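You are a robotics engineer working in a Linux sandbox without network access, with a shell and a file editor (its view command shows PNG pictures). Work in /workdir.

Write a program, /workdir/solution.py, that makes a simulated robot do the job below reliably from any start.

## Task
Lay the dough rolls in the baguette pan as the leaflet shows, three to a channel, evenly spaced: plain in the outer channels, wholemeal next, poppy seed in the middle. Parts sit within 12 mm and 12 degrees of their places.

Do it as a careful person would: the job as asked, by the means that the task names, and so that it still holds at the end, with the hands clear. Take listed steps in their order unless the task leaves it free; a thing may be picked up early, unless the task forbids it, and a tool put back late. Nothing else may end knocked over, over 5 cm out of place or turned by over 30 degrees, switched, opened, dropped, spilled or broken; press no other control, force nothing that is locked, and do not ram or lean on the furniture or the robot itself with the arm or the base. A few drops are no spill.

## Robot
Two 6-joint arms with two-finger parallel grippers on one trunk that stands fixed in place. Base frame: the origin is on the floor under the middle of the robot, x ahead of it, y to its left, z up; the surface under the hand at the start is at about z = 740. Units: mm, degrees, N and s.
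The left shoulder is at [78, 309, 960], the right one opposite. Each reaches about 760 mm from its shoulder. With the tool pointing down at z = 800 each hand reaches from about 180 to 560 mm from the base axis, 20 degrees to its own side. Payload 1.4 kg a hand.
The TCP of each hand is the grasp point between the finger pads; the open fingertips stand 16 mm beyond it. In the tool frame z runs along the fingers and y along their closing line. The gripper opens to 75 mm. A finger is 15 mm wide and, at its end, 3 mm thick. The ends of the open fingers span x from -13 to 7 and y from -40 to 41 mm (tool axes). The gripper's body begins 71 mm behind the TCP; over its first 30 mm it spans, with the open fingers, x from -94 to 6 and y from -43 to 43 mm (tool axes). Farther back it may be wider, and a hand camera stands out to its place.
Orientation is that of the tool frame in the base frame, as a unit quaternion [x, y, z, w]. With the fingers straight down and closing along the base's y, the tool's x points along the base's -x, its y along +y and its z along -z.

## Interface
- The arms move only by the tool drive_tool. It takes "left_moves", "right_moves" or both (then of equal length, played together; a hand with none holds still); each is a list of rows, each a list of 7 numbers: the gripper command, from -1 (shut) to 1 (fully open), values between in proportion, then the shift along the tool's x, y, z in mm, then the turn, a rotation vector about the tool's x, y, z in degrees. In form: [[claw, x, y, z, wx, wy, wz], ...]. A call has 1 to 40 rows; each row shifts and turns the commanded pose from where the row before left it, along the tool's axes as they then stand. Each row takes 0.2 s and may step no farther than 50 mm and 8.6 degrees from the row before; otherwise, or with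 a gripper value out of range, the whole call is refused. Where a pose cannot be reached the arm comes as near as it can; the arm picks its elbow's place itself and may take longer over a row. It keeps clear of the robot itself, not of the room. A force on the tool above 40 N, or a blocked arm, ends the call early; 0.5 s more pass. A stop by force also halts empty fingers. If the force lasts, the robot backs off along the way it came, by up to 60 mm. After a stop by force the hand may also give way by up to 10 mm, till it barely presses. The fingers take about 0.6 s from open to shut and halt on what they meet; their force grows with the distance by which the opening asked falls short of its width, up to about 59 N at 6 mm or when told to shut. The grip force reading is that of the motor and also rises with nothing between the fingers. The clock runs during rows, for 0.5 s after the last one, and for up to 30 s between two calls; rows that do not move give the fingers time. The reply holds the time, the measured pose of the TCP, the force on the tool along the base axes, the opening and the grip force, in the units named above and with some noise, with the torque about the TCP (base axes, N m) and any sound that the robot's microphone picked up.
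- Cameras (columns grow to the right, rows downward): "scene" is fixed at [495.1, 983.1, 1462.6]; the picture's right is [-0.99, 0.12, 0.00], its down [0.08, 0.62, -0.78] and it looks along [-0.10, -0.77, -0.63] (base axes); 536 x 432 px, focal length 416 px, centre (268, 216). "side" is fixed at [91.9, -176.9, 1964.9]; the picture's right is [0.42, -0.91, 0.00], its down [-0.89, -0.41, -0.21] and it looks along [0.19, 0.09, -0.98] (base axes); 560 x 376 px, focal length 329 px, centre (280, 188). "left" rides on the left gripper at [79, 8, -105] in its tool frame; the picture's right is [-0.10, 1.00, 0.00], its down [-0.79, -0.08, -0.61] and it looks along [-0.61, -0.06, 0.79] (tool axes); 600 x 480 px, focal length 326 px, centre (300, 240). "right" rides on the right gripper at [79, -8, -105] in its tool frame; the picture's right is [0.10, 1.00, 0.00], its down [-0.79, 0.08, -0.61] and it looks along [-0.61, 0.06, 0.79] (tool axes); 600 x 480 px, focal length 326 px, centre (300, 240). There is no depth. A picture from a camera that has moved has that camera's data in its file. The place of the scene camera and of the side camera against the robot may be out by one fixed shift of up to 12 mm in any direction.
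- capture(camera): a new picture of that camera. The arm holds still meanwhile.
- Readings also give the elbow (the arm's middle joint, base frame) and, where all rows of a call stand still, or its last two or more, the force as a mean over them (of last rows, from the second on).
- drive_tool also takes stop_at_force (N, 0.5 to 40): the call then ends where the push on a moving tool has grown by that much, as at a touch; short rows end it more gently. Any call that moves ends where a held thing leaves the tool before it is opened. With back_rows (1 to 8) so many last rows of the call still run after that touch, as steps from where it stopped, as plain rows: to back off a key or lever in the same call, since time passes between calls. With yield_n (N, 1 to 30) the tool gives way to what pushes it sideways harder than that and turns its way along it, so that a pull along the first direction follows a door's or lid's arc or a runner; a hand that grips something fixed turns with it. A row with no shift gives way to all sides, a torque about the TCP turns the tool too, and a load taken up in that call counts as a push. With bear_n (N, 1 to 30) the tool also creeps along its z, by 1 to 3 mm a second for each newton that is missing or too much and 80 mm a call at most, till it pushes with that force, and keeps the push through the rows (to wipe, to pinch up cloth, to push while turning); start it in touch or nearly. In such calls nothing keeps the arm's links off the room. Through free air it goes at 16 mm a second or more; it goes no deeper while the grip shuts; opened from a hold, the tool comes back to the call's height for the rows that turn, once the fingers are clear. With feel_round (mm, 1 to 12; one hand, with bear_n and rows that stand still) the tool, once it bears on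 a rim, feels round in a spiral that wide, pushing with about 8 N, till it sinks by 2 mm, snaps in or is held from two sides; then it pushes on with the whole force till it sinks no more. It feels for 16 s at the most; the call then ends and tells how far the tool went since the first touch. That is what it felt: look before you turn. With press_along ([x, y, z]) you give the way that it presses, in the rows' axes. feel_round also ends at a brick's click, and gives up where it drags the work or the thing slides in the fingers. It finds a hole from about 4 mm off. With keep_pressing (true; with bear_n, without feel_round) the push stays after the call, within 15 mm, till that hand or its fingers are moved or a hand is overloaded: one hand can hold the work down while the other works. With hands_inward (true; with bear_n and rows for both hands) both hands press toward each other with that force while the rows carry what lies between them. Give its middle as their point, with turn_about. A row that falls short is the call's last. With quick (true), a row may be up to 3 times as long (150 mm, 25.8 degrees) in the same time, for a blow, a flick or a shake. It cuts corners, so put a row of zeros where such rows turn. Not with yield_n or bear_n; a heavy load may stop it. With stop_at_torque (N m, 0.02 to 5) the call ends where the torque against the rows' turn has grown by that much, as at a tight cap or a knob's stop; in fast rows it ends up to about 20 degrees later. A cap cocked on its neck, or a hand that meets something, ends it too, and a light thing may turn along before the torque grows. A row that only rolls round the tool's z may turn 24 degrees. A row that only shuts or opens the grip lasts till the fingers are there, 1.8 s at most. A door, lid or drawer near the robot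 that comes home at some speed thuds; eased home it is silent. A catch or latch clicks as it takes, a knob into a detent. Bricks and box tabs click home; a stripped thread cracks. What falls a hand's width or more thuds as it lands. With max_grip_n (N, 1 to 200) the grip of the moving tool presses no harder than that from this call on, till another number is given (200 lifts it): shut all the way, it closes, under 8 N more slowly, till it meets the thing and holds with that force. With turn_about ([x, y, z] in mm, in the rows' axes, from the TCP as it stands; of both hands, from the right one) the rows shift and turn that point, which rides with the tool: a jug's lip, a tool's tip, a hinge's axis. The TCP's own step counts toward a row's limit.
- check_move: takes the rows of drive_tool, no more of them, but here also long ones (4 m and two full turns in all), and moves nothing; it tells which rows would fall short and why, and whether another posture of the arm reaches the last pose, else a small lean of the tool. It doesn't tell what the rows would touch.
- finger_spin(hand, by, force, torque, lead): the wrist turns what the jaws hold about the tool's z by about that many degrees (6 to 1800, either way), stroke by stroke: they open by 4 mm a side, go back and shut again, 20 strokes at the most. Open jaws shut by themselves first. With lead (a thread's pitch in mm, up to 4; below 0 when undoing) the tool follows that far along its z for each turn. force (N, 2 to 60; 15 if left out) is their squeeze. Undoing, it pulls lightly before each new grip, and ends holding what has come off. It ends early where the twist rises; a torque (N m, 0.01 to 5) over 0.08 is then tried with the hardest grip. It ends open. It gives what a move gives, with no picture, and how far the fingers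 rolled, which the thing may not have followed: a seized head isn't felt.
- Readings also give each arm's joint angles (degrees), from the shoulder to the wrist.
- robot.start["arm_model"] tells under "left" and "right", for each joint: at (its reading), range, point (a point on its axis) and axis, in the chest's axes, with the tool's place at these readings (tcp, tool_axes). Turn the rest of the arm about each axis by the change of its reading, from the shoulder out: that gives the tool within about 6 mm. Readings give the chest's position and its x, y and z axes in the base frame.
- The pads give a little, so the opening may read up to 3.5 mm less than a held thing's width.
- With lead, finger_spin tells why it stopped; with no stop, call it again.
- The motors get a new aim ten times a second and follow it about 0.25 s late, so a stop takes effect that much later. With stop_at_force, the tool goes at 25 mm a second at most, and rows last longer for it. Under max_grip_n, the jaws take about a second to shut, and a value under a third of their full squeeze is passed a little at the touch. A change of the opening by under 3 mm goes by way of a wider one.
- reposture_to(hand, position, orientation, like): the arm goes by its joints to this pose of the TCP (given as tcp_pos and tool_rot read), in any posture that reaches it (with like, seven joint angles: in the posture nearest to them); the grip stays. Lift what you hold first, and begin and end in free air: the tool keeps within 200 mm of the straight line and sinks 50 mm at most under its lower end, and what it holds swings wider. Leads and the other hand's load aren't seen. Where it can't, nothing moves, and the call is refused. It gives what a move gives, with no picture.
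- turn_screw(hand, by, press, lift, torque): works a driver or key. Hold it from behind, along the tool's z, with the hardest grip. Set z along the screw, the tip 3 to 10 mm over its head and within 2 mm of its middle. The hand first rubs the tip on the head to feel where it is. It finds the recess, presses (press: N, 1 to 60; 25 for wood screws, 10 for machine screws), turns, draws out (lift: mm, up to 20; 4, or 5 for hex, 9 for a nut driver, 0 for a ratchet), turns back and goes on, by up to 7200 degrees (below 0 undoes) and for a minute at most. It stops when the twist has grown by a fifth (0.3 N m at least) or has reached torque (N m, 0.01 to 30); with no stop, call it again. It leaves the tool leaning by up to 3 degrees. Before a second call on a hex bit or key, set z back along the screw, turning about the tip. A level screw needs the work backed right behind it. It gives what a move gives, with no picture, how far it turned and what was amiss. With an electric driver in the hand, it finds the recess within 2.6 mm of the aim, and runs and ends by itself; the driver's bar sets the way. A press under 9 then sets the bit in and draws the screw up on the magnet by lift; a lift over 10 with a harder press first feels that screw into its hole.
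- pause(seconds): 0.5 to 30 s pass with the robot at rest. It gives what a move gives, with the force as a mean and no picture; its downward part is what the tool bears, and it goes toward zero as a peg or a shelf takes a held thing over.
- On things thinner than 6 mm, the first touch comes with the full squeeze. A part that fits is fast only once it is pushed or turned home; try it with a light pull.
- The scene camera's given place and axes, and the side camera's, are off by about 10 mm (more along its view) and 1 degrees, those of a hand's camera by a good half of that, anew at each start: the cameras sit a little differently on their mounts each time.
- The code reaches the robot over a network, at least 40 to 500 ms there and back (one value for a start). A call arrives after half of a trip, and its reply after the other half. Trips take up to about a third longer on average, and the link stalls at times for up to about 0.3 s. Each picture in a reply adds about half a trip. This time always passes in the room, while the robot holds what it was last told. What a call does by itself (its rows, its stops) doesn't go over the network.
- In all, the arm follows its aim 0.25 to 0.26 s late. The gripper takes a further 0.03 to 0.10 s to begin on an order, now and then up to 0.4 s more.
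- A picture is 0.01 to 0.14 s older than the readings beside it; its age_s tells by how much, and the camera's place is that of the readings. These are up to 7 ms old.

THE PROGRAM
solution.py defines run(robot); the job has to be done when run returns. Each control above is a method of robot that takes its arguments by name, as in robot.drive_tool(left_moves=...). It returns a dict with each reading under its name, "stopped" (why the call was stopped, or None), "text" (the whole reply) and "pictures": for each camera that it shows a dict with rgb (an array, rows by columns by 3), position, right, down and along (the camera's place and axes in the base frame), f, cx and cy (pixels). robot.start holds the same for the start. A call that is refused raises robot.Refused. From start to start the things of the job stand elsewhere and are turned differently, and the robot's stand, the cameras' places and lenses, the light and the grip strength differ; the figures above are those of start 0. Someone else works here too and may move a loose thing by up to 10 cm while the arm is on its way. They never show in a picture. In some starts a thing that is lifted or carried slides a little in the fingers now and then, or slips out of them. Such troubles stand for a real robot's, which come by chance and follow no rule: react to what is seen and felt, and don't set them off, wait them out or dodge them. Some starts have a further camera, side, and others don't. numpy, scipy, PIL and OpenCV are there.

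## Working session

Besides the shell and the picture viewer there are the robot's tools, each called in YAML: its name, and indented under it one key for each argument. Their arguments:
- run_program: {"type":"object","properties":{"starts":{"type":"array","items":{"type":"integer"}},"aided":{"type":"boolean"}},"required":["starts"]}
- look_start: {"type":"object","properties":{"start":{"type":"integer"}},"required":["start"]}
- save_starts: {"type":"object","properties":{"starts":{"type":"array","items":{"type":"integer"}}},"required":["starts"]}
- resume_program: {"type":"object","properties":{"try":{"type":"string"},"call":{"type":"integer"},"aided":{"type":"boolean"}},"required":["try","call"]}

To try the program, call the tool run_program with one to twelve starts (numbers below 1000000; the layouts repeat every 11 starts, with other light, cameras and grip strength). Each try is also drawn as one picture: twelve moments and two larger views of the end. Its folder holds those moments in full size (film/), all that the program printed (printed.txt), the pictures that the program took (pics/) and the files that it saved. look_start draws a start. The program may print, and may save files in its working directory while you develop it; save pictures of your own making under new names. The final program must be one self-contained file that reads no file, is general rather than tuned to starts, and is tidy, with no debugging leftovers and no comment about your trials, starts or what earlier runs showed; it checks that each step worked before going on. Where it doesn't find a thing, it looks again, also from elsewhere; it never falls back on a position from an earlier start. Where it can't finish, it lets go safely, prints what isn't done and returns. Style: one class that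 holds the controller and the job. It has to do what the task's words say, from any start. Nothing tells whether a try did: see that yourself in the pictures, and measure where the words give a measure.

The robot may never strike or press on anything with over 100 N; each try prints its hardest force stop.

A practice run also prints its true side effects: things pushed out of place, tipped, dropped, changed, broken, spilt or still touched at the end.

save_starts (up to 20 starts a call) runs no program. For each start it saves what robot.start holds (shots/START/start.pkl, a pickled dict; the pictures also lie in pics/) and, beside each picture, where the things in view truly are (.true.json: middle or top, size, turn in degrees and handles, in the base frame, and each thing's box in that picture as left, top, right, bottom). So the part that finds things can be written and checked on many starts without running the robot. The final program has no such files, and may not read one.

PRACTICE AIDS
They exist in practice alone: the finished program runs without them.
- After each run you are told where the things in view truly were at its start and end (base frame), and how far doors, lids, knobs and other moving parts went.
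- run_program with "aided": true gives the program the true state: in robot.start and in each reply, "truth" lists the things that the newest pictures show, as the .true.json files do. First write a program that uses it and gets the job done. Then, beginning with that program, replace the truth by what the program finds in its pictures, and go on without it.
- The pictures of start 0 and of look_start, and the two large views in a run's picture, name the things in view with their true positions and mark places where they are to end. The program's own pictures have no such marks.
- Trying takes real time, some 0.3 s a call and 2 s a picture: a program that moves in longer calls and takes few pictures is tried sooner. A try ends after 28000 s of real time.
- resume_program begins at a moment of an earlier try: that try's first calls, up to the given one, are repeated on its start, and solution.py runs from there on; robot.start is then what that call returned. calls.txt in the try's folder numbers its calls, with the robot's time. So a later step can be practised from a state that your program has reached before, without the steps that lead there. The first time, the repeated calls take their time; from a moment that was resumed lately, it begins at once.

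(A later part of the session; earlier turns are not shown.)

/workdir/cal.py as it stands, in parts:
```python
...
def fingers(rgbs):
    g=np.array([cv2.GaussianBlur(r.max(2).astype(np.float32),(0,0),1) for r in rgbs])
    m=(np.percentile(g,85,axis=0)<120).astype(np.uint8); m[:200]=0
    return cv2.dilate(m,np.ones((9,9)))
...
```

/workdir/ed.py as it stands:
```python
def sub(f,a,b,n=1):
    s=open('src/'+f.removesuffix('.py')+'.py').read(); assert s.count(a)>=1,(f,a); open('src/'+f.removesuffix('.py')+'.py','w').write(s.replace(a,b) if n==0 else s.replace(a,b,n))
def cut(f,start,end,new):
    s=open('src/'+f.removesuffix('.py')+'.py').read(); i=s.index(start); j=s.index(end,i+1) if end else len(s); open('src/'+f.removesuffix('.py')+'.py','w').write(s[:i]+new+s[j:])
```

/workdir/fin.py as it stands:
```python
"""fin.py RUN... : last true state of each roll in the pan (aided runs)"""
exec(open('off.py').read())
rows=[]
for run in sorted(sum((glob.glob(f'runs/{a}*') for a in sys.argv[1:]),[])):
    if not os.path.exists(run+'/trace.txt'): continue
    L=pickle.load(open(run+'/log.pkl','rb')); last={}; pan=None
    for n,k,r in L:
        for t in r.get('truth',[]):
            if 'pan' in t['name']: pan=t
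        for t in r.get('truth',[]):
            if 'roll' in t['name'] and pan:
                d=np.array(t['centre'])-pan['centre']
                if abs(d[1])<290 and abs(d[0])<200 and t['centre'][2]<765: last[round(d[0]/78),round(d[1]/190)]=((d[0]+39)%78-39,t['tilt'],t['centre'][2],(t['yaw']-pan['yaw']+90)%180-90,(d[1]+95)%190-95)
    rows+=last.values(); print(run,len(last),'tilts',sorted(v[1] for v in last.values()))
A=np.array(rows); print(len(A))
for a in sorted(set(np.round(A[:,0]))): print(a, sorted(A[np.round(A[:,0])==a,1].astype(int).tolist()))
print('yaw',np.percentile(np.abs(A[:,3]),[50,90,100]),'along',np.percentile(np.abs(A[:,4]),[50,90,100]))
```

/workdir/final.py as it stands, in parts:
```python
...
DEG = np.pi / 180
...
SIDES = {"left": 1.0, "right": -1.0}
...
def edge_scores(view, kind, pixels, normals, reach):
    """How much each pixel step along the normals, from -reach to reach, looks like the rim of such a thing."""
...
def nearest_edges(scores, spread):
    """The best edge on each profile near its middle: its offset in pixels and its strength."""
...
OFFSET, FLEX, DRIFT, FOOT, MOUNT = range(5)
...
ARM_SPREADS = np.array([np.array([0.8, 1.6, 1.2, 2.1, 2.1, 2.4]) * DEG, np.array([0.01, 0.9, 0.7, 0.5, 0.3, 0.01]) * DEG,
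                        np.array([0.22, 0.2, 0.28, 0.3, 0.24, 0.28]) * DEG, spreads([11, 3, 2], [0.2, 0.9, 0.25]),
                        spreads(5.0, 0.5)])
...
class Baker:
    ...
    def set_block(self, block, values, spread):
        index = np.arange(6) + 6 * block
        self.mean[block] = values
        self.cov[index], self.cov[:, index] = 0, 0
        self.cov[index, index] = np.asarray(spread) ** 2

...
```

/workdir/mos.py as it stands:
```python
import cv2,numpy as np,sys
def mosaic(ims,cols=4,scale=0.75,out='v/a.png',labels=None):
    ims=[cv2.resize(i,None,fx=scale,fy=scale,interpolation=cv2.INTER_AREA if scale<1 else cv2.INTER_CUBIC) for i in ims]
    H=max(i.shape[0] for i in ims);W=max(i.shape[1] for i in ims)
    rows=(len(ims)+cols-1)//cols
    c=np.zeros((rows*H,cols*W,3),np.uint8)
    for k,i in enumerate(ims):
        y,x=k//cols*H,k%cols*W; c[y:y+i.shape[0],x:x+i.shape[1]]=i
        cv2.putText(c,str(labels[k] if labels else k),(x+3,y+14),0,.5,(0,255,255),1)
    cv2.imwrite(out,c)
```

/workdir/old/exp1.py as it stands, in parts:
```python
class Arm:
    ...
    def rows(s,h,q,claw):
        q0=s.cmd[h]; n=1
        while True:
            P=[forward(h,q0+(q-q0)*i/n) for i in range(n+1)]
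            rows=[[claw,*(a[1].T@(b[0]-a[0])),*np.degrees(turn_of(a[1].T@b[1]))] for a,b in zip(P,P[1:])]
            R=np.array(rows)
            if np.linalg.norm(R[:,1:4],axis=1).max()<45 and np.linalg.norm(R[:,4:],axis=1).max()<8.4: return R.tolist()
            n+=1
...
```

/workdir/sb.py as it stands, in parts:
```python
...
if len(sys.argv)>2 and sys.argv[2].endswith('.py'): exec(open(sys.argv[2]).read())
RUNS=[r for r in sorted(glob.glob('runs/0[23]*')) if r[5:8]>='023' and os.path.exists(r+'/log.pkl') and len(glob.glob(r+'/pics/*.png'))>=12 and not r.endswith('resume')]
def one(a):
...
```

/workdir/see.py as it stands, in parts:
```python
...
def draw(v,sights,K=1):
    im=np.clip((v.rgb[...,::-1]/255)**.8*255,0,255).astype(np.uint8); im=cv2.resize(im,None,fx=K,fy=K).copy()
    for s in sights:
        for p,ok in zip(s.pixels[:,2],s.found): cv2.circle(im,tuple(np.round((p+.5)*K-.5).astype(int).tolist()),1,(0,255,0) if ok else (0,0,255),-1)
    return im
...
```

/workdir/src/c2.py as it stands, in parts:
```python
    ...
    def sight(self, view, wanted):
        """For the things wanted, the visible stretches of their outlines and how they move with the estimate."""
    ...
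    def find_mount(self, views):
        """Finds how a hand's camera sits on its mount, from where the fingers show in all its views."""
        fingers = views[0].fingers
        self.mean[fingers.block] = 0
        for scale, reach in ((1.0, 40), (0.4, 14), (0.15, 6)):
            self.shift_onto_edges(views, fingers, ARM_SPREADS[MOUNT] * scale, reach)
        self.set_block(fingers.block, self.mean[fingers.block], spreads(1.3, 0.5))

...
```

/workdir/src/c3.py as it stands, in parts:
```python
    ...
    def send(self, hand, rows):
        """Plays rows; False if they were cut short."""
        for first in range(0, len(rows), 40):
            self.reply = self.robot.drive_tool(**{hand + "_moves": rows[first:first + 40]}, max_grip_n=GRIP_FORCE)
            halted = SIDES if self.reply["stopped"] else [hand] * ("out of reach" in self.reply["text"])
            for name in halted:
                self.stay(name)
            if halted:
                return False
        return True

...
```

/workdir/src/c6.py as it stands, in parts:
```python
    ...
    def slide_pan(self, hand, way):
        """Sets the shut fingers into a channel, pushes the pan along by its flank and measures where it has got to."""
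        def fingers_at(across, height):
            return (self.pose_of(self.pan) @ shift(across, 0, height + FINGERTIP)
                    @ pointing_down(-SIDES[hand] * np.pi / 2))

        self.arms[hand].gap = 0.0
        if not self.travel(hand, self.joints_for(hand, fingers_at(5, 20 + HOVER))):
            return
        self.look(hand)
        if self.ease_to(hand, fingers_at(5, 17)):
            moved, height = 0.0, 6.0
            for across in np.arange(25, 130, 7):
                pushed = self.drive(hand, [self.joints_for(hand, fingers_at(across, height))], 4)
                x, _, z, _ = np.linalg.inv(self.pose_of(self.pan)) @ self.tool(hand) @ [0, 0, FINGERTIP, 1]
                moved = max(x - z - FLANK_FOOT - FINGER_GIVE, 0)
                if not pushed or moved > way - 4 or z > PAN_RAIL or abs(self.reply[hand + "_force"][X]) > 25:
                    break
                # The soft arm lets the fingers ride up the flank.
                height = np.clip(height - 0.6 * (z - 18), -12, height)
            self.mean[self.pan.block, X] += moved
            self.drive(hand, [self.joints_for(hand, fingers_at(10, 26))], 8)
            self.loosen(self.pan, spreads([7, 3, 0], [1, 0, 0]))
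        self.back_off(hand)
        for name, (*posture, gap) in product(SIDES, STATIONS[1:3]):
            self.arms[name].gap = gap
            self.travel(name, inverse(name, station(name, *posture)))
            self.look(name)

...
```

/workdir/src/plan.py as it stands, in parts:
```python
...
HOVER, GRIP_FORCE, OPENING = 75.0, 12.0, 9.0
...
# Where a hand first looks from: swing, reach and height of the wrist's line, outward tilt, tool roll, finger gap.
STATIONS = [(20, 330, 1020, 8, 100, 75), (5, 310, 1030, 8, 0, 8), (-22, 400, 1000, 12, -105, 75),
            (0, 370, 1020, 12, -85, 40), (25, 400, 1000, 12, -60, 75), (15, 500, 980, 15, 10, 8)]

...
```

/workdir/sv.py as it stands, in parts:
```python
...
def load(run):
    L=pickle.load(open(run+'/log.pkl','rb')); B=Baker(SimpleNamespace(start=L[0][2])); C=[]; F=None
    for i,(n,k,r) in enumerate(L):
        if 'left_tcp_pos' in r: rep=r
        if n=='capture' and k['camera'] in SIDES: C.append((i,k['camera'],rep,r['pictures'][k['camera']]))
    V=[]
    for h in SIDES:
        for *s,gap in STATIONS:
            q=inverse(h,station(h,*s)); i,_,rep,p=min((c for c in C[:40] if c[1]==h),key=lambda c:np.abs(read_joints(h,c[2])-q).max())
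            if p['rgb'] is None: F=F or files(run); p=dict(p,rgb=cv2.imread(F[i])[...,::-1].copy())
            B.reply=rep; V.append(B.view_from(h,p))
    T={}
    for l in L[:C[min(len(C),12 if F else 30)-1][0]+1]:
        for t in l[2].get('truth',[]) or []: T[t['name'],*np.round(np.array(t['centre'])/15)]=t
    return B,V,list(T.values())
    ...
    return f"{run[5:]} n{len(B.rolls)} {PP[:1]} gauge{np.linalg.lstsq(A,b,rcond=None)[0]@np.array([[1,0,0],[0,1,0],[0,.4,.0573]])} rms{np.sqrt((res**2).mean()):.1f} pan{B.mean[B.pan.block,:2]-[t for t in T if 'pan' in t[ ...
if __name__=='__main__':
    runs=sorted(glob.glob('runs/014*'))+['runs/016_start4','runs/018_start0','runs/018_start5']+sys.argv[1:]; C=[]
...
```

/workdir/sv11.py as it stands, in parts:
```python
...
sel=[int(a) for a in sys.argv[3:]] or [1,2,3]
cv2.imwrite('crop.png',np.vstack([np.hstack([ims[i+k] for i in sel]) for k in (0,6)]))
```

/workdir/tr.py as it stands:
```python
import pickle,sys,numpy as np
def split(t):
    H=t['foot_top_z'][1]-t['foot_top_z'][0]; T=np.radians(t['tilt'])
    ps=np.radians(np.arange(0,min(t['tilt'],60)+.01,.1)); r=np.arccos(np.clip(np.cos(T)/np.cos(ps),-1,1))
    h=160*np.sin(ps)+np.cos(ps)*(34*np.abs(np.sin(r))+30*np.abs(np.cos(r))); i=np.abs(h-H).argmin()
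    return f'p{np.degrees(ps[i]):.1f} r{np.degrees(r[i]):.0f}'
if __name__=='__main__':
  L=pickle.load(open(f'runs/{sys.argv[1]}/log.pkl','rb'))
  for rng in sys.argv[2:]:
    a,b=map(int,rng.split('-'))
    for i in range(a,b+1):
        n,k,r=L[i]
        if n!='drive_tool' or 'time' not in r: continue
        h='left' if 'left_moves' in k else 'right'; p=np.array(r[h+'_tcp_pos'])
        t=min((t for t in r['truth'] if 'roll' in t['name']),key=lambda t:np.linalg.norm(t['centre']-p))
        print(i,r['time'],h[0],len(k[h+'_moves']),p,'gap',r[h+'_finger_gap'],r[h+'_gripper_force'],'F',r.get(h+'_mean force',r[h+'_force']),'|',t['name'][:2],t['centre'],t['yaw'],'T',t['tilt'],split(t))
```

```bash
cd /workdir && cat > fb.py <<'E'
exec(open('sv.py').read().split("if __name__")[0])
if len(sys.argv)>2 and sys.argv[2].endswith('.py'): exec(open(sys.argv[2]).read())
RUNS=[r for r in sorted(glob.glob('runs/0[23]*')) if r[5:8]>='023' and os.path.exists(r+'/log.pkl') and len(glob.glob(r+'/pics/*.png'))>=12]
def fit(B,V):
    f=[];sc=[]
    for v in V:
        for s in B.sight(v,[v.fingers]):
            m,st=nearest_edges(edge_scores(v,'fingers',s.pixels,s.normals,7),1.5); f+=list((np.abs(m)<1.5)&(st>.45)); sc+=list(st*np.exp(-.5*(m/1.5)**2))
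    return np.mean(f),np.mean(sc)
def one(a):
    run,hand=a
    try: B,V,T=load(run)
    except Exception as e: return None
    V=[v for v in V if v.hand==hand]; out=[]
    for seed in range(int(sys.argv[1])):
        B.rng=np.random.default_rng(seed); B.set_block(V[0].fingers.block,0,ARM_SPREADS[MOUNT]); B.find_mount(V); out.append(np.r_[B.mean[V[0].fingers.block]*[1,1,1,1/DEG,1/DEG,1/DEG],fit(B,V)])
    return run,hand,np.array(out)
if __name__=='__main__':
    seen=set(); runs=[]
    for r in RUNS[::-1]:
        k=r.split('_')[1]
        if k not in seen: seen.add(k); runs.append(r)
    np.set_printoptions(precision=2)
    with Pool(2) as p:
        for o in p.imap(one,[(r,h) for r in runs for h in SIDES]):
            if o: A=o[2]; print(o[0][5:],o[1][0],A[A[:,7].argmax()],'min',A[:,6:].min(0),'sd',A[:,:3].std(0).max().round(1))
E
time python3 fb.py 4
```

```text
034_start36 l [-2.33 -4.19 -6.11  0.03 -0.06  0.06  0.55  0.97] min [0.49 0.95] sd 0.4
034_start36 r [-0.19 -4.63 -0.96 -0.   -0.    0.08  0.54  1.02] min [0.47 1.01] sd 0.2
034_start3 l [ 0.14  0.03 -3.19  0.01 -0.   -0.01  0.76  1.37] min [0.7  1.32] sd 0.4
034_start3 r [ 2.29  1.3   3.86 -0.01  0.05 -0.    0.61  1.07] min [0.56 1.04] sd 0.7
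034_start25 l [-1.11 -2.91 -7.94  0.03 -0.03  0.02  0.4   0.7 ] min [0.37 0.66] sd 0.4
034_start25 r [-7.52  1.49  2.68  0.05 -0.17 -0.02  0.43  0.7 ] min [0.38 0.67] sd 0.8
034_start14 l [ 3.09  4.86 -3.06 -0.01  0.06 -0.1   0.67  1.09] min [0.62 1.05] sd 0.5
034_start14 r [-10.35   2.15  17.5    0.04  -0.25   0.05   0.66   1.15] min [0.58 1.04] sd 0.7
033_start7 l [-1.51  6.18  0.46  0.02 -0.03 -0.11  0.39  0.65] min [0.37 0.62] sd 0.8
033_start7 r [-3.65 -9.8  -1.91  0.02 -0.08  0.17  0.42  0.68] min [0.38 0.61] sd 2.9
033_start4 l [-2.12  1.87  0.54  0.01 -0.05 -0.03  0.72  1.17] min [0.69 1.12] sd 0.2
033_start4 r [ 3.2   7.08  1.02 -0.02  0.07 -0.13  0.73  1.25] min [0.72 1.21] sd 0.8
033_start2 l [ 1.73 -4.88  6.33 -0.05  0.04  0.11  0.7   1.2 ] min [0.67 1.12] sd 0.4
033_start2 r [-5.23 -3.61 -2.15  0.03 -0.12  0.06  0.7   1.21] min [0.66 1.19] sd 0.1
033_start0 l [-2.73 -3.25  0.9   0.01 -0.06  0.06  0.48  0.91] min [0.43 0.87] sd 1.4
033_start0 r [ 0.79 -2.06 13.19 -0.02  0.01  0.1   0.45  0.89] min [0.42 0.86] sd 0.8
032_start8 l [-6.76 -6.3  -6.39  0.05 -0.16  0.09  0.77  1.26] min [0.74 1.24] sd 0.2
032_start8 r [ 2.15  1.68  8.43 -0.03  0.03  0.01  0.75  1.18] min [0.73 1.17] sd 0.1
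032_start6 l [-5.24  0.01  3.43  0.03 -0.11  0.01  0.75  1.15] min [0.65 1.08] sd 0.5
032_start6 r [-0.32  4.05 -5.24  0.   -0.   -0.1   0.51  0.96] min [0.48 0.89] sd 0.7
032_start10 l [ 3.51  3.3   9.53 -0.06  0.08 -0.03  0.48  0.8 ] min [0.42 0.79] sd 0.4
032_start10 r [-1.25 -2.79  4.12 -0.   -0.03  0.07  0.5   0.86] min [0.43 0.85] sd 0.3
032_start1 l [ 2.01 -0.7   1.28 -0.02  0.05  0.02  0.44  0.69] min [0.38 0.67] sd 0.2
032_start1 r [ 3.6  -2.64  0.71 -0.03  0.08  0.05  0.41  0.66] min [0.4  0.62] sd 0.4
031_start5 l [-8.32  0.27  4.85  0.03 -0.19  0.01  0.69  1.15] min [0.68 1.14] sd 0.2
031_start5 r [ 3.01  0.56 -0.73 -0.02  0.07 -0.01  0.82  1.35] min [0.76 1.3 ] sd 0.5
029_start32 l [-2.19 -2.76  3.26  0.   -0.05  0.06  0.45  0.87] min [0.42 0.83] sd 0.8
029_start32 r [-2.39  5.7   3.32  0.01 -0.06 -0.09  0.46  0.86] min [0.43 0.84] sd 0.4
029_start29 l [ 0.97  2.57  1.6  -0.01  0.02 -0.04  0.74  1.25] min [0.7  1.22] sd 0.3
029_start29 r [-4.63  3.93  3.81  0.03 -0.11 -0.05  0.49  0.84] min [0.48 0.81] sd 0.9
029_start28 l [ 4.23 -1.29 11.9  -0.06  0.12  0.07  0.41  0.69] min [0.41 0.69] sd 0.6
029_start28 r [ 2.11  1.12  2.33 -0.02  0.05 -0.01  0.43  0.68] min [0.4  0.66] sd 0.5
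029_start26 l [ 1.81  1.57  8.7  -0.03  0.06 -0.    0.64  1.03] min [0.55 0.95] sd 0.8
029_start26 r [ 3.62 -3.46  8.07 -0.02  0.09  0.1   0.58  0.99] min [0.51 0.95] sd 0.4
029_start24 l [ 3.06  3.74 14.25 -0.06  0.09 -0.02  0.58  1.07] min [0.58 1.04] sd 0.2
029_start24 r [ 4.4   7.25 -3.77 -0.02  0.11 -0.16  0.71  1.11] min [0.63 1.07] sd 0.3
029_start23 l [ 3.15 -3.02 -4.33 -0.01  0.06  0.04  0.51  0.81] min [0.44 0.79] sd 0.2
029_start23 r [-2.9   5.36  6.23  0.01 -0.07 -0.06  0.67  1.09] min [0.59 1.01] sd 0.7
028_start16 l [ 0.17 -0.77  1.94 -0.01  0.01  0.02  0.77  1.26] min [0.67 1.23] sd 0.8
028_start16 r [-1.86 -1.08 -7.77  0.02 -0.03 -0.02  0.69  1.17] min [0.63 1.12] sd 0.3
028_start13 l [ 3.99 -1.   -0.09 -0.03  0.09  0.02  0.42  0.69] min [0.4  0.66] sd 0.4
028_start13 r [-2.89  3.05 -1.24  0.03 -0.06 -0.06  0.46  0.74] min [0.39 0.65] sd 0.3
025_start21 l [ 4.95 -3.32  7.17 -0.06  0.12  0.08  0.75  1.2 ] min [0.74 1.15] sd 0.2
025_start21 r [-1.35  1.6   1.    0.01 -0.03 -0.02  0.79  1.29] min [0.79 1.26] sd 0.2
025_start19 l [ -0.73  -5.97 -10.39   0.03  -0.03   0.07   0.8    1.37] min [0.76 1.3 ] sd 0.2
025_start19 r [ 8.44  2.08 -8.37 -0.04  0.21 -0.08  0.77  1.33] min [0.73 1.27] sd 0.3
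025_start17 l [-2.71  1.25  0.45  0.02 -0.06 -0.02  0.46  0.69] min [0.39 0.64] sd 1.0
025_start17 r [-3.52  1.96 -0.75  0.03 -0.08 -0.04  0.33  0.64] min [0.33 0.6 ] sd 0.6
025_start12 l [-0.88 -5.27  4.42 -0.01 -0.01  0.11  0.7   1.06] min [0.65 1.05] sd 0.2
025_start12 r [-1.   -7.54  4.48  0.01 -0.03  0.16  0.69  1.02] min [0.62 0.99] sd 0.5
real	0m22.130s
user	0m42.566s
sys	0m0.511s
```

```bash
cd /workdir && cat > fb2.py <<'E'
exec(open('sv.py').read().split("if __name__")[0])
B,V,T=load('runs/'+sys.argv[1]); V=[v for v in V if v.hand==sys.argv[2]]; B.find_mount(V); ims=[]
for v in V:
    S=B.sight(v,[v.fingers])
    for s in S:
        m,st=nearest_edges(edge_scores(v,s.thing.kind,s.pixels,s.normals,7),1.5); s.found=(np.abs(m)<1.5)&(st>.45)
    print(v.gap,S[0].found.mean(),v.focal,(v.joints/DEG).round()); ims.append(draw(v,S,1.3)[230:580,60:760])
cv2.imwrite('crop.png',np.vstack([np.hstack(ims[i:i+2]) for i in (0,2,4)]))
E
python3 fb2.py 034_start25 left
```

```text
75.0 0.3157894736842105 326.3 [ 20.   6.  90.  76.   0. 100.]
23.8 0.45454545454545453 326.3 [ 5.  2. 92. 78.  0. -0.]
74.7 0.34285714285714286 326.3 [ -22.   18.   81.   70.   -0. -105.]
50.8 0.35 326.3 [  0.  11.  85.  72.  -0. -85.]
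74.5 0.3142857142857143 326.3 [ 25.  18.  81.  69.  -0. -60.]
29.9 0.4418604651162791 326.3 [15. 40. 52. 73. -0. 10.]
```

View /workdir/crop.png

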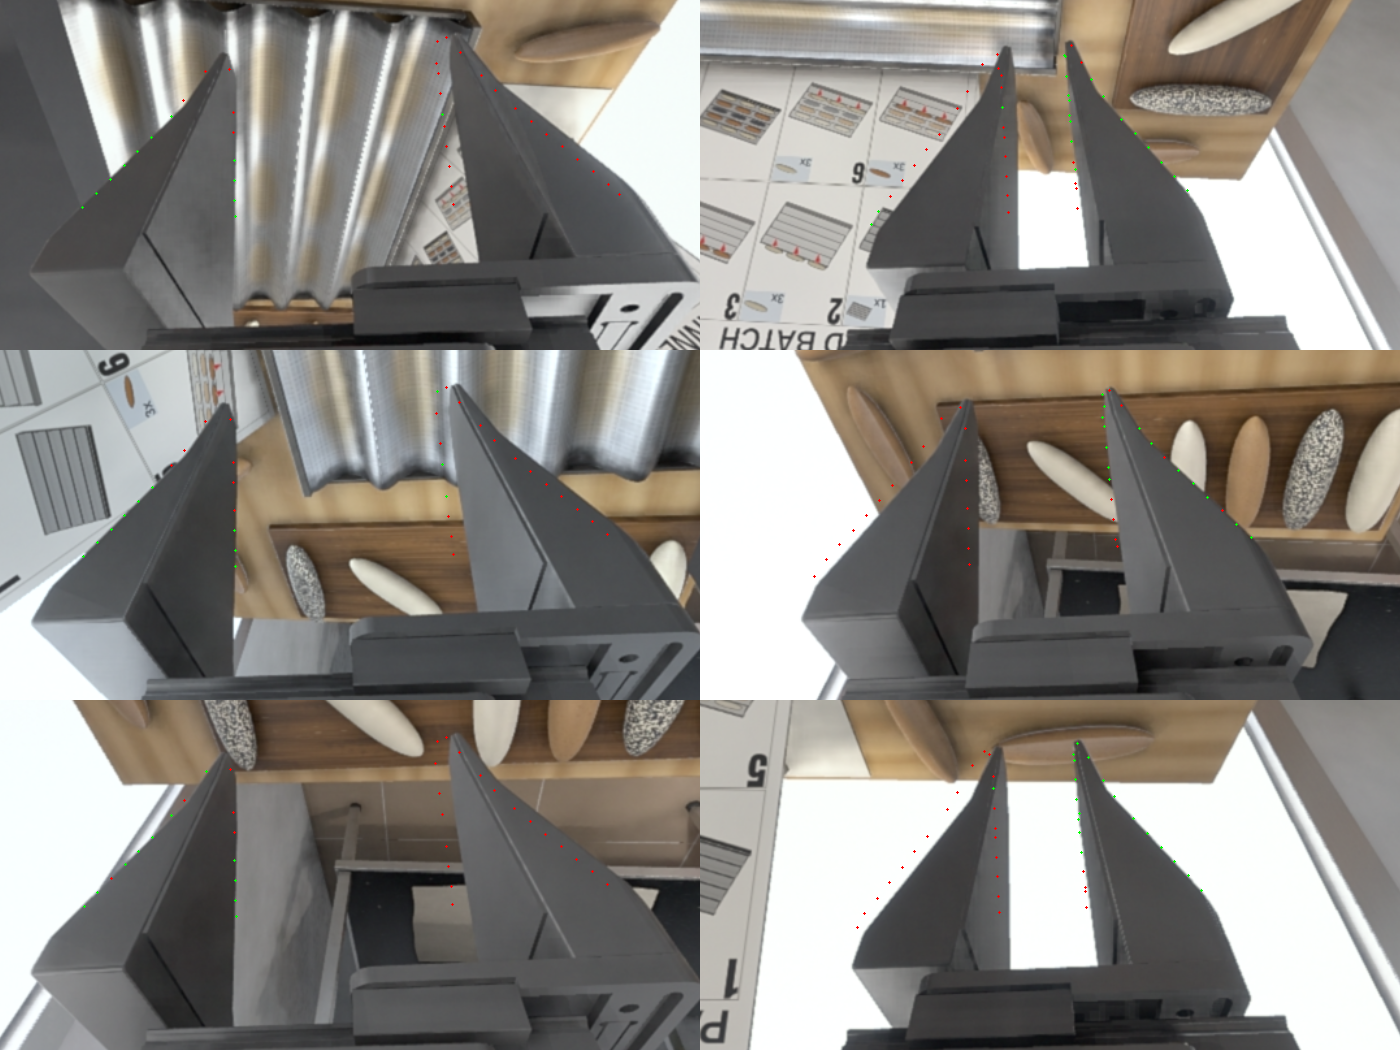

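```bash
cd /workdir && cat > gp2.py <<'E'
exec(open('off.py').read())
for run in sorted(sum((glob.glob(f'runs/{a}*') for a in sys.argv[1:]),[])):
    L=pickle.load(open(run+'/log.pkl','rb')); cmd={h:75 for h in SIDES}; out=[]; n_=0; rows={}
    for i,(n,k,r) in enumerate(L):
        if n=='drive_tool':
            for h in SIDES:
                if h+'_moves' in k: cmd[h]=(k[h+'_moves'][-1][0]+1)*37.5; rows[h]=len(k[h+'_moves'])
        if 'left_tcp_pos' in r: rep=r
        if n=='capture':
            h=k['camera']; g=rep[h+'_finger_gap']; n_+=1
            if cmd[h]>1 and abs(g-cmd[h])>.7: out.append(f'c{i}:{cmd[h]:.0f}/{g:.0f}r{rows[h]}')
    print(run[5:],n_,len(out),' '.join(out[:22]))
E
python3 gp2.py 033 034 031_start7 031_start1 032_start1
```

```text
031_start1 60 12 c5:8/30r13 c9:40/51r6 c13:8/33r12 c18:8/30r13 c22:40/50r6 c26:8/30r12 c68:55/60r16 c90:55/56r15 c92:55/56r6 c115:52/54r12 c158:55/56r17 c160:55/56r6
031_start10 136 14 c5:8/28r13 c9:40/51r6 c13:8/29r12 c18:8/30r13 c22:40/51r6 c26:8/30r12 c49:55/60r8 c75:55/57r14 c122:55/56r16 c184:55/59r12 c192:55/59r9 c249:55/58r13 c354:55/56r32 c356:55/56r12
031_start7 93 12 c5:8/30r13 c9:40/48r6 c13:8/27r12 c18:8/24r13 c22:40/51r6 c26:8/30r12 c113:44/46r14 c131:55/60r6 c133:55/56r6 c156:55/57r14 c158:55/56r5 c182:55/57r24
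032_start1 136 13 c5:8/30r13 c9:40/45r6 c13:8/32r12 c18:8/30r13 c22:40/48r6 c26:8/30r12 c28:75/74r12 c38:75/74r12 c67:55/57r10 c207:44/46r9 c285:55/57r10 c287:55/56r5 c449:54/57r19
032_start10 224 24 c5:8/28r13 c9:40/48r6 c13:8/32r12 c18:8/30r13 c22:40/48r6 c26:8/30r12 c51:55/56r33 c53:55/56r6 c76:55/57r10 c122:55/56r10 c124:55/56r5 c189:55/56r9 c191:55/56r5 c215:47/48r9 c217:47/50r7 c275:55/60r8 c329:55/60r13 c489:55/56r24 c511:55/60r16 c550:55/60r9 c579:55/60r9 c581:55/56r6
033_start0 169 16 c5:8/30r13 c9:40/51r6 c13:8/35r12 c18:8/29r13 c22:40/50r6 c26:8/35r12 c31:55/59r10 c33:55/56r6 c300:55/56r12 c302:55/60r5 c327:55/60r8 c329:55/57r6 c423:55/60r14 c425:55/56r6 c584:55/57r14 c586:55/56r6
033_start2 125 9 c5:8/30r13 c9:40/48r6 c13:8/27r12 c18:8/30r13 c22:40/48r6 c26:8/38r12 c64:55/60r13 c331:55/60r11 c377:55/57r7
033_start3 13 6 c5:8/30r13 c9:40/48r6 c13:8/30r12 c18:8/24r13 c22:40/48r6 c26:8/33r12
033_start4 124 12 c5:8/32r13 c9:40/48r6 c13:8/33r12 c18:8/30r13 c22:40/49r6 c26:8/30r12 c73:42/41r7 c244:55/60r11 c382:55/57r14 c384:55/57r6 c407:55/60r12 c409:55/60r6
033_start7 229 25 c5:8/24r13 c9:40/49r6 c13:8/34r12 c18:8/27r13 c22:40/48r6 c26:8/33r12 c37:55/58r26 c39:55/56r11 c71:55/57r5 c73:55/57r6 c137:52/57r21 c182:55/56r9 c184:55/56r5 c240:41/40r7 c289:55/57r19 c291:55/56r5 c370:55/60r14 c372:55/57r5 c402:55/57r7 c561:55/60r17 c617:55/56r15 c619:55/56r6
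034_start14 17 6 c5:8/27r13 c9:40/42r6 c13:8/22r12 c18:8/27r13 c22:40/52r6 c26:8/21r12
034_start25 17 6 c5:8/24r13 c9:40/51r6 c13:8/30r12 c18:8/30r13 c22:40/51r6 c26:8/27r12
034_start3 17 7 c5:8/24r13 c9:40/51r6 c13:8/27r12 c18:8/27r13 c22:40/51r6 c26:8/24r12 c56:8/7r10
034_start36 17 7 c5:8/30r13 c9:40/48r6 c13:8/30r12 c18:8/30r13 c22:40/48r6 c26:8/33r12 c50:8/7r15
```

```bash
cd /workdir && cat > e41.py <<'E'
from ed import *
sub('c3','''        """Plays rows; False if they were cut short."""
        for first in range(0, len(rows), 40):
            self.reply = self.robot.drive_tool(**{hand + "_moves": rows[first:first + 40]}, max_grip_n=GRIP_FORCE)
''','''        """Plays rows; False if they were cut short. The grip is limited only for a roll, as that slows the fingers."""
        force = GRIP_FORCE if self.arms[hand].held or self.arms[hand].gap == 0 else 200
        for first in range(0, len(rows), 40):
            self.reply = self.robot.drive_tool(**{hand + "_moves": rows[first:first + 40]}, max_grip_n=force)
''')
sub('c6','''        self.arms[hand].gap = 0.0
        if not self.travel''','''        self.arms[hand].gap = 1.0
        if not self.travel''')
sub('plan','(5, 310, 1030, 8, 0, 8)','(5, 310, 1030, 8, 0, 20)')
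sub('plan','(15, 500, 980, 15, 10, 8)','(15, 500, 980, 15, 10, 20)')
sub('plan','(0, 370, 1020, 12, -85, 40)','(0, 370, 1020, 12, -85, 45)')
E
python3 e41.py; cat sm.py; python3 fin.py 033_start4; python3 sm.py 033_start4 | grep -v "no step" | cut -c1-250 | head -50
```

```text
"""sm.py RUN... : outcome of runs"""
import pickle,sys,glob,re,numpy as np
from tr import split
for run in sorted(sum((glob.glob(f'runs/{a}*') for a in sys.argv[1:]),[])):
    T=open(run+'/trace.txt').read().split('\n'); print('==',run,T[-2][:18],'plans',sum('PLAN' in l for l in T),'studies',sum('STUDY' in l for l in T),'seeks',sum(' seek' in l for l in T),'forget',sum('forget' in l for l in T),open(run+'/printed.txt').read().strip()[-200:])
    out=[]
    for l in T:
        l=re.sub(r'\s+',' ',l).replace('[ ','[').replace('. ',' ').replace('.]',']')
        l=re.sub(r'^ ?[\d.]+ (c\d+) p\d+',r'\1',l); l=re.sub(r' \(\d+s\)','',l)
        if re.search('PLAN',l) and re.search('board|try[1-9]',l) or re.search('STOP|SOUND|REFUSED|forget|ease False|pick False|no step|Error|map |slid',l): out.append(l[:170].replace('; the commanded pose is now the measured one',''))
    print('\n'.join(out[:45]))
runs/033_start4 15 tilts [2, 2, 2, 3, 3, 3, 3, 3, 3, 4, 4, 6, 9, 11, 69]
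15
-2.0 [3, 4]
-1.0 [2, 3, 3, 6, 11]
1.0 [2, 2, 3, 3, 3, 4, 9, 69]
yaw [1. 2. 3.] along [1. 2. 4.]
== runs/033_start4  887.0 c483 p124 e plans 19 studies 13 seeks 0 forget 0 All rolls lie in their places.
c26 map pan [379.6 44.6] y0.0 true [380.0, 45.0, 757.0] rolls 15
c28 PLAN left pl[401 481 765] y92 p-0 t-0(0.98) |err[-0.5 -0.6 0.1] y-0 T1 -> 0 try0 cost0.4 s-0 lean0 pitch-0 depth-1.2 gap55 slide0 elbow95
c50 PLAN right pl[506 -388 765] y89 p0 t0(0.98) |err[-0.2 -0 0 ] y0 T1 -> 1 try0 cost1.1 s-2 lean0 pitch8 depth-1.2 gap55 slide0 elbow74
c73 PLAN left pl[576 481 765] y90 p-0 t-0(0.98) |err[-0.4 -0.1 0.1] y0 T1 -> 2 try0 cost3.7 s-17 lean4 pitch16 depth-1.2 gap55 slide0 elbow54
c99 PLAN left wh[517 480 765] y90 p-0 t0(1.00) |err[-1 0 0.1] y-0 T1 -> 3 try0 cost0.6 s-0 lean0 pitch-0 depth-1.2 gap55 slide0 elbow49
c121 PLAN right wh[564 -392 765] y88 p0 t0(0.98) |err[-0.4 0.2 0 ] y-0 T1 -> 4 try0 cost1.5 s2 lean0 pitch8 depth-1.2 gap55 slide0 elbow58
c144 PLAN left wh[458 475 765] y91 p-0 t0(1.00) |err[-0.8 1 -0.1] y-0 T1 -> 5 try0 cost2.5 s-0 lean0 pitch-0 depth-1.2 gap55 slide0 elbow78
c165 PLAN left po[282 473 765] y90 p-0 t0(0.99) |err[-1.8 0.8 0.1] y-0 T1 -> 6 try0 cost0.4 s-0 lean0 pitch-0 depth-1.2 gap55 slide0 elbow124
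c186 PLAN right po[388 -384 765] y86 p0 t0(0.99) |err[0.3 0.9 -0 ] y-0 T1 -> 7 try0 cost1.7 s-14 lean0 pitch8 depth-1.2 gap55 slide0 elbow111
c211 PLAN left po[705 469 759] y23 p9 t0(0.23) |err[-1.1 0.9 -0.7] y-1 T20 -> board try0 cost42.5 s-21 lean-8 pitch-38 depth4.0 gap55 slide0 elbow35
c242 PLAN left po[547 478 765] y5 p0 t-0(0.98) |err[-0.3 0.2 -0.1] y-0 T1 -> 8 try1 cost3.3 s-14 lean0 pitch-8 depth-1.2 gap55 slide0 elbow44
c263 PLAN left wh[336 476 768] y93 p-0 t0(1.00) |err[-0.7 0.6 0.4] y0 T66 -> 9 try0 cost0.4 s-0 lean0 pitch-0 depth-1.2 gap55 slide0 elbow113
c283 PLAN right wh[212 -381 765] y89 p0 t0(0.97) |err[-0.8 -0.1 0.1] y-0 T1 -> board try0 cost-0.6 s3 lean-16 pitch-16 depth4.0 gap55 slide0 elbow147
c305 PLAN right wh[431 -384 766] y88 p0 t-0(0.97) |err[-0.4 0 0.5] y-0 T3 -> 10 try1 cost2.8 s-0 lean0 pitch0 depth-1.2 gap55 slide0 elbow109
c327 PLAN right wh[677 -316 751] y88 p1 t0(0.21) |err[0.8 3.1 -2.6] y-1 T1 -> board try0 cost30.2 s24 lean-20 pitch1 depth4.0 gap54 slide3 elbow39
c354 PLAN right wh[490 -385 766] y-4 p-0 t0(0.92) |err[0.4 -1.7 0.5] y-1 T1 -> 11 try1 cost2.7 s12 lean0 pitch-0 depth-1.2 gap55 slide0 elbow65
c380 PLAN left pl[200 507 766] y103 p-0 t0(0.68) |err[-0.3 0.8 0.7] y-0 T1 -> board try0 cost9.7 s-0 lean4 pitch-0 depth4.0 gap55 slide0 elbow129
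c405 PLAN left pl[398 476 766] y0 p0 t0(0.99) |err[-1.7 0 0.7] y0 T1 -> 12 try1 cost2.7 s-0 lean4 pitch0 depth-1.2 gap55 slide0 elbow92
c428 PLAN right pl[270 -380 765] y89 p0 t0(0.99) |err[-1.3 -0.1 0.2] y-1 T1 -> 13 try0 cost5.2 s0 lean8 pitch-0 depth-1.2 gap55 slide0 elbow150
c451 PLAN right pl[329 -378 766] y86 p0 t-0(1.00) |err[-0.5 0.6 0.3] y0 T3 -> 14 try0 cost5.9 s0 lean8 pitch-0 depth-1.2 gap55 slide0 elbow139
```

```bash
cd /workdir && python3 - <<'E'
import pickle,numpy as np
L=pickle.load(open('runs/033_start4/log.pkl','rb')); last=None
for i,(n,k,r) in enumerate(L[:270]):
    for t in r.get('truth',[]):
        if 'whole' in t['name'] and abs(t['centre'][0]-340)<25 and t['centre'][1]>400:
            s=(t['centre'],t['tilt'],t['yaw'])
            if s!=last: print(i,s); last=s
E
grep -A16 "c263.*PLAN" runs/033_start4/trace.txt | cut -c1-230; cat jd.py | head -30; cat crop.py
```

```text
0 ([342.0, 478.0, 767.0], 1, -88.0)
222 ([341.0, 478.0, 767.0], 3, -88.0)
227 ([350.0, 478.0, 767.0], 75, -90.0)
228 ([355.0, 477.0, 769.0], 112, -85.0)
229 ([355.0, 477.0, 769.0], 113, -85.0)
232 ([358.0, 477.0, 768.0], 124, -85.0)
233 ([337.0, 475.0, 768.0], 66, -87.0)
 491.6 c263 p68 PLAN left wh[336. 476. 768.] y93 p-0 t0(1.00) |err[-0.7  0.6  0.4] y0 T66 -> 9 try0 cost0.4 s-0 lean0 pitch-0 depth-1.2 gap55 slide0 elbow113 (0s)
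 498.3 c265 p69   look l n15 [fi94 wh60* pl100 bo100] wh[334. 478. 766.] y93 p-1 t0(1.00) |err[-2.7  2.9 -1.7] y0 T66
 500.7 c267 p70   look l n15 [fi97 wh57* pl100 bo100] wh[335. 477. 760.] y93 p-4 t0(1.00) |err[-1.8  2.  -7.3] y-0 T66
 504.4 c269 p70   ease True miss[-0.3  0.2  0.3] [334.9 475.9 777.4] lean0 pitch-4 F[-2.8 -2.2  1.5]
 507.0 c270 p70   gap 0 -> 31.1
 507.0 c270 p70   pick True gap 31.1
 509.0 c272 p71   look l n15 [fi80 wh100* pl100 bo100] wh[334. 470. 836.] y92 p-6 t1(1.00) |err[-1.4 -0.4 -5.8] y0 T67
 513.9 c275 p72   look l n15 [fi62 wh98* po89 wh90 pa76 bo69] wh[297. 238. 800.] y90 p0 t1(1.00) |err[-2.9 -1.9 -6.7] y0 T66
 518.7 c278 p72   ease True miss[-1.   0.1 -0.5] [299.9 239.2 775. ] lean-0 pitch1 F[-0.2  0.8  0.5]
 518.7 c278 p72   seat0 T66 at [302.0, 237.0, 766.0] tool [299.9 239.2 775. ] F[-0.2  0.8  0.5]
 522.9 c279 p72   pressed T65 at [301.0, 237.0, 762.0] tool [299.5 239.4 771.4] F[-2.2  1.4 -0.7]
 522.9 c279 p72   seat1 T65 at [301.0, 237.0, 762.0] tool [299.5 239.4 771.4] F[-2.2  1.4 -0.7]
 524.1 c280 p72   gap 36 -> 35.8
 525.3 c281 p72   back T70 at [303.0, 236.0, 761.0] tool [300.9 237.1 778.2] F[ 0.  -0.4 -2.2]
 527.3 c283 p73   look l n15 [fi80 wh56* po87 wh96 pl78 pa89 bo70] wh[299. 237. 759.] y89 p-0 t-0(0.98) |err[-3.6  1.3 -1.1] y1 T70
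 527.3 c283 p73 PLAN right wh[ 212. -381.  765.] y89 p0 t0(0.97) |err[-0.8 -0.1  0.1] y-0 T1 -> board try0 cost-0.6 s3 lean-16 pitch-16 depth4.0 gap55 slide0 elbow147 (5s)
 538.1 c286 p74   look r n15 [fi81 pl100 wh100* pl100 bo100] wh[ 212. -381.  765.] y89 p0 t0(0.98) |err[-1.2 -0.1 -0. ] y-0 T1
"""jd.py RUN c0 c1: joint goals, aims and readings of drive calls"""
from replay import *
import numpy as np
np.set_printoptions(precision=1,suppress=True,linewidth=200)
run='runs/'+sys.argv[1]; c0,c1=map(int,sys.argv[2:4]); G={}; exec(compile(open(run+'/solution.py').read(),'sol','exec'),G); drive=G['Baker'].drive; D=np.pi/180
def spy(B,hand,goals,*a,**k):
    r=drive(B,hand,goals,*a,**k); c=len(B.robot.log)-1
    if c>=c0:
        now=G['read_joints'](hand,B.reply); print(c,'goal',goals[-1]/D,'now-goal',(now-goals[-1])/D,'aim-now',(B.arms[hand].aim-now)/D,'play',G['joint_play'](now)[1:3]/D,'miss',(B.tool(hand)-B.tool(hand,goals[-1]))[:3,3],'F',B.reply[hand+'_force'])
    return r
G['Baker'].drive=spy; G['Baker'].run=lambda B:(B.survey() and (B.make_room(),B.fill_pan()))
try: G['run'](Replay(run,c1))
except Done: pass
"""crop.py RUN x y CALL... : crops round the true roll nearest x,y"""
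exec(open('off.py').read())
from replay import files
def crops(run,x,y,calls):
    run='runs/'+run; L=pickle.load(open(run+'/log.pkl','rb')); F=files(run); out=[]
    for c in calls:
        n,k,r=L[c]; assert n=='capture',(c,n); p=dict(r['pictures'][k['camera']],rgb=cv2.imread(F[c])[...,::-1].copy()); v=view_of(p)
        t=min((t for t in r['truth'] if 'roll' in t['name']),key=lambda t:np.hypot(t['centre'][0]-x,t['centre'][1]-y))
        P=project(v,carry(np.linalg.inv(v.eye)@shift(*t['centre'])@spin(Z,t['yaw']*DEG),grid([-95,95],[-25,25],[0]))); (l,tp),(rr,b)=P.min(0),P.max(0); cx,cy=(l+rr)/2,(tp+b)/2; h=max(rr-l,b-tp)*.6+5
        M=np.array([[250/h,0,250-cx*250/h],[0,250/h,250-cy*250/h]]); im=cv2.warpAffine(p['rgb'][...,::-1],M,(500,500),flags=cv2.INTER_CUBIC)
        cv2.putText(im,f"c{c} T{t['tilt']}",(5,20),0,.7,(0,0,255),2); out.append(im)
    return out
if __name__=='__main__':
    out=[]
    for a in ' '.join(sys.argv[1:]).split(','):
        a=a.split(); out+=crops(a[0],float(a[1]),float(a[2]),map(int,a[3:]))
    out+=[out[0]*0]*(-len(out)%4); cv2.imwrite('crop.png',np.vstack([np.hstack(out[i:i+4]) for i in range(0,len(out),4)]))
```

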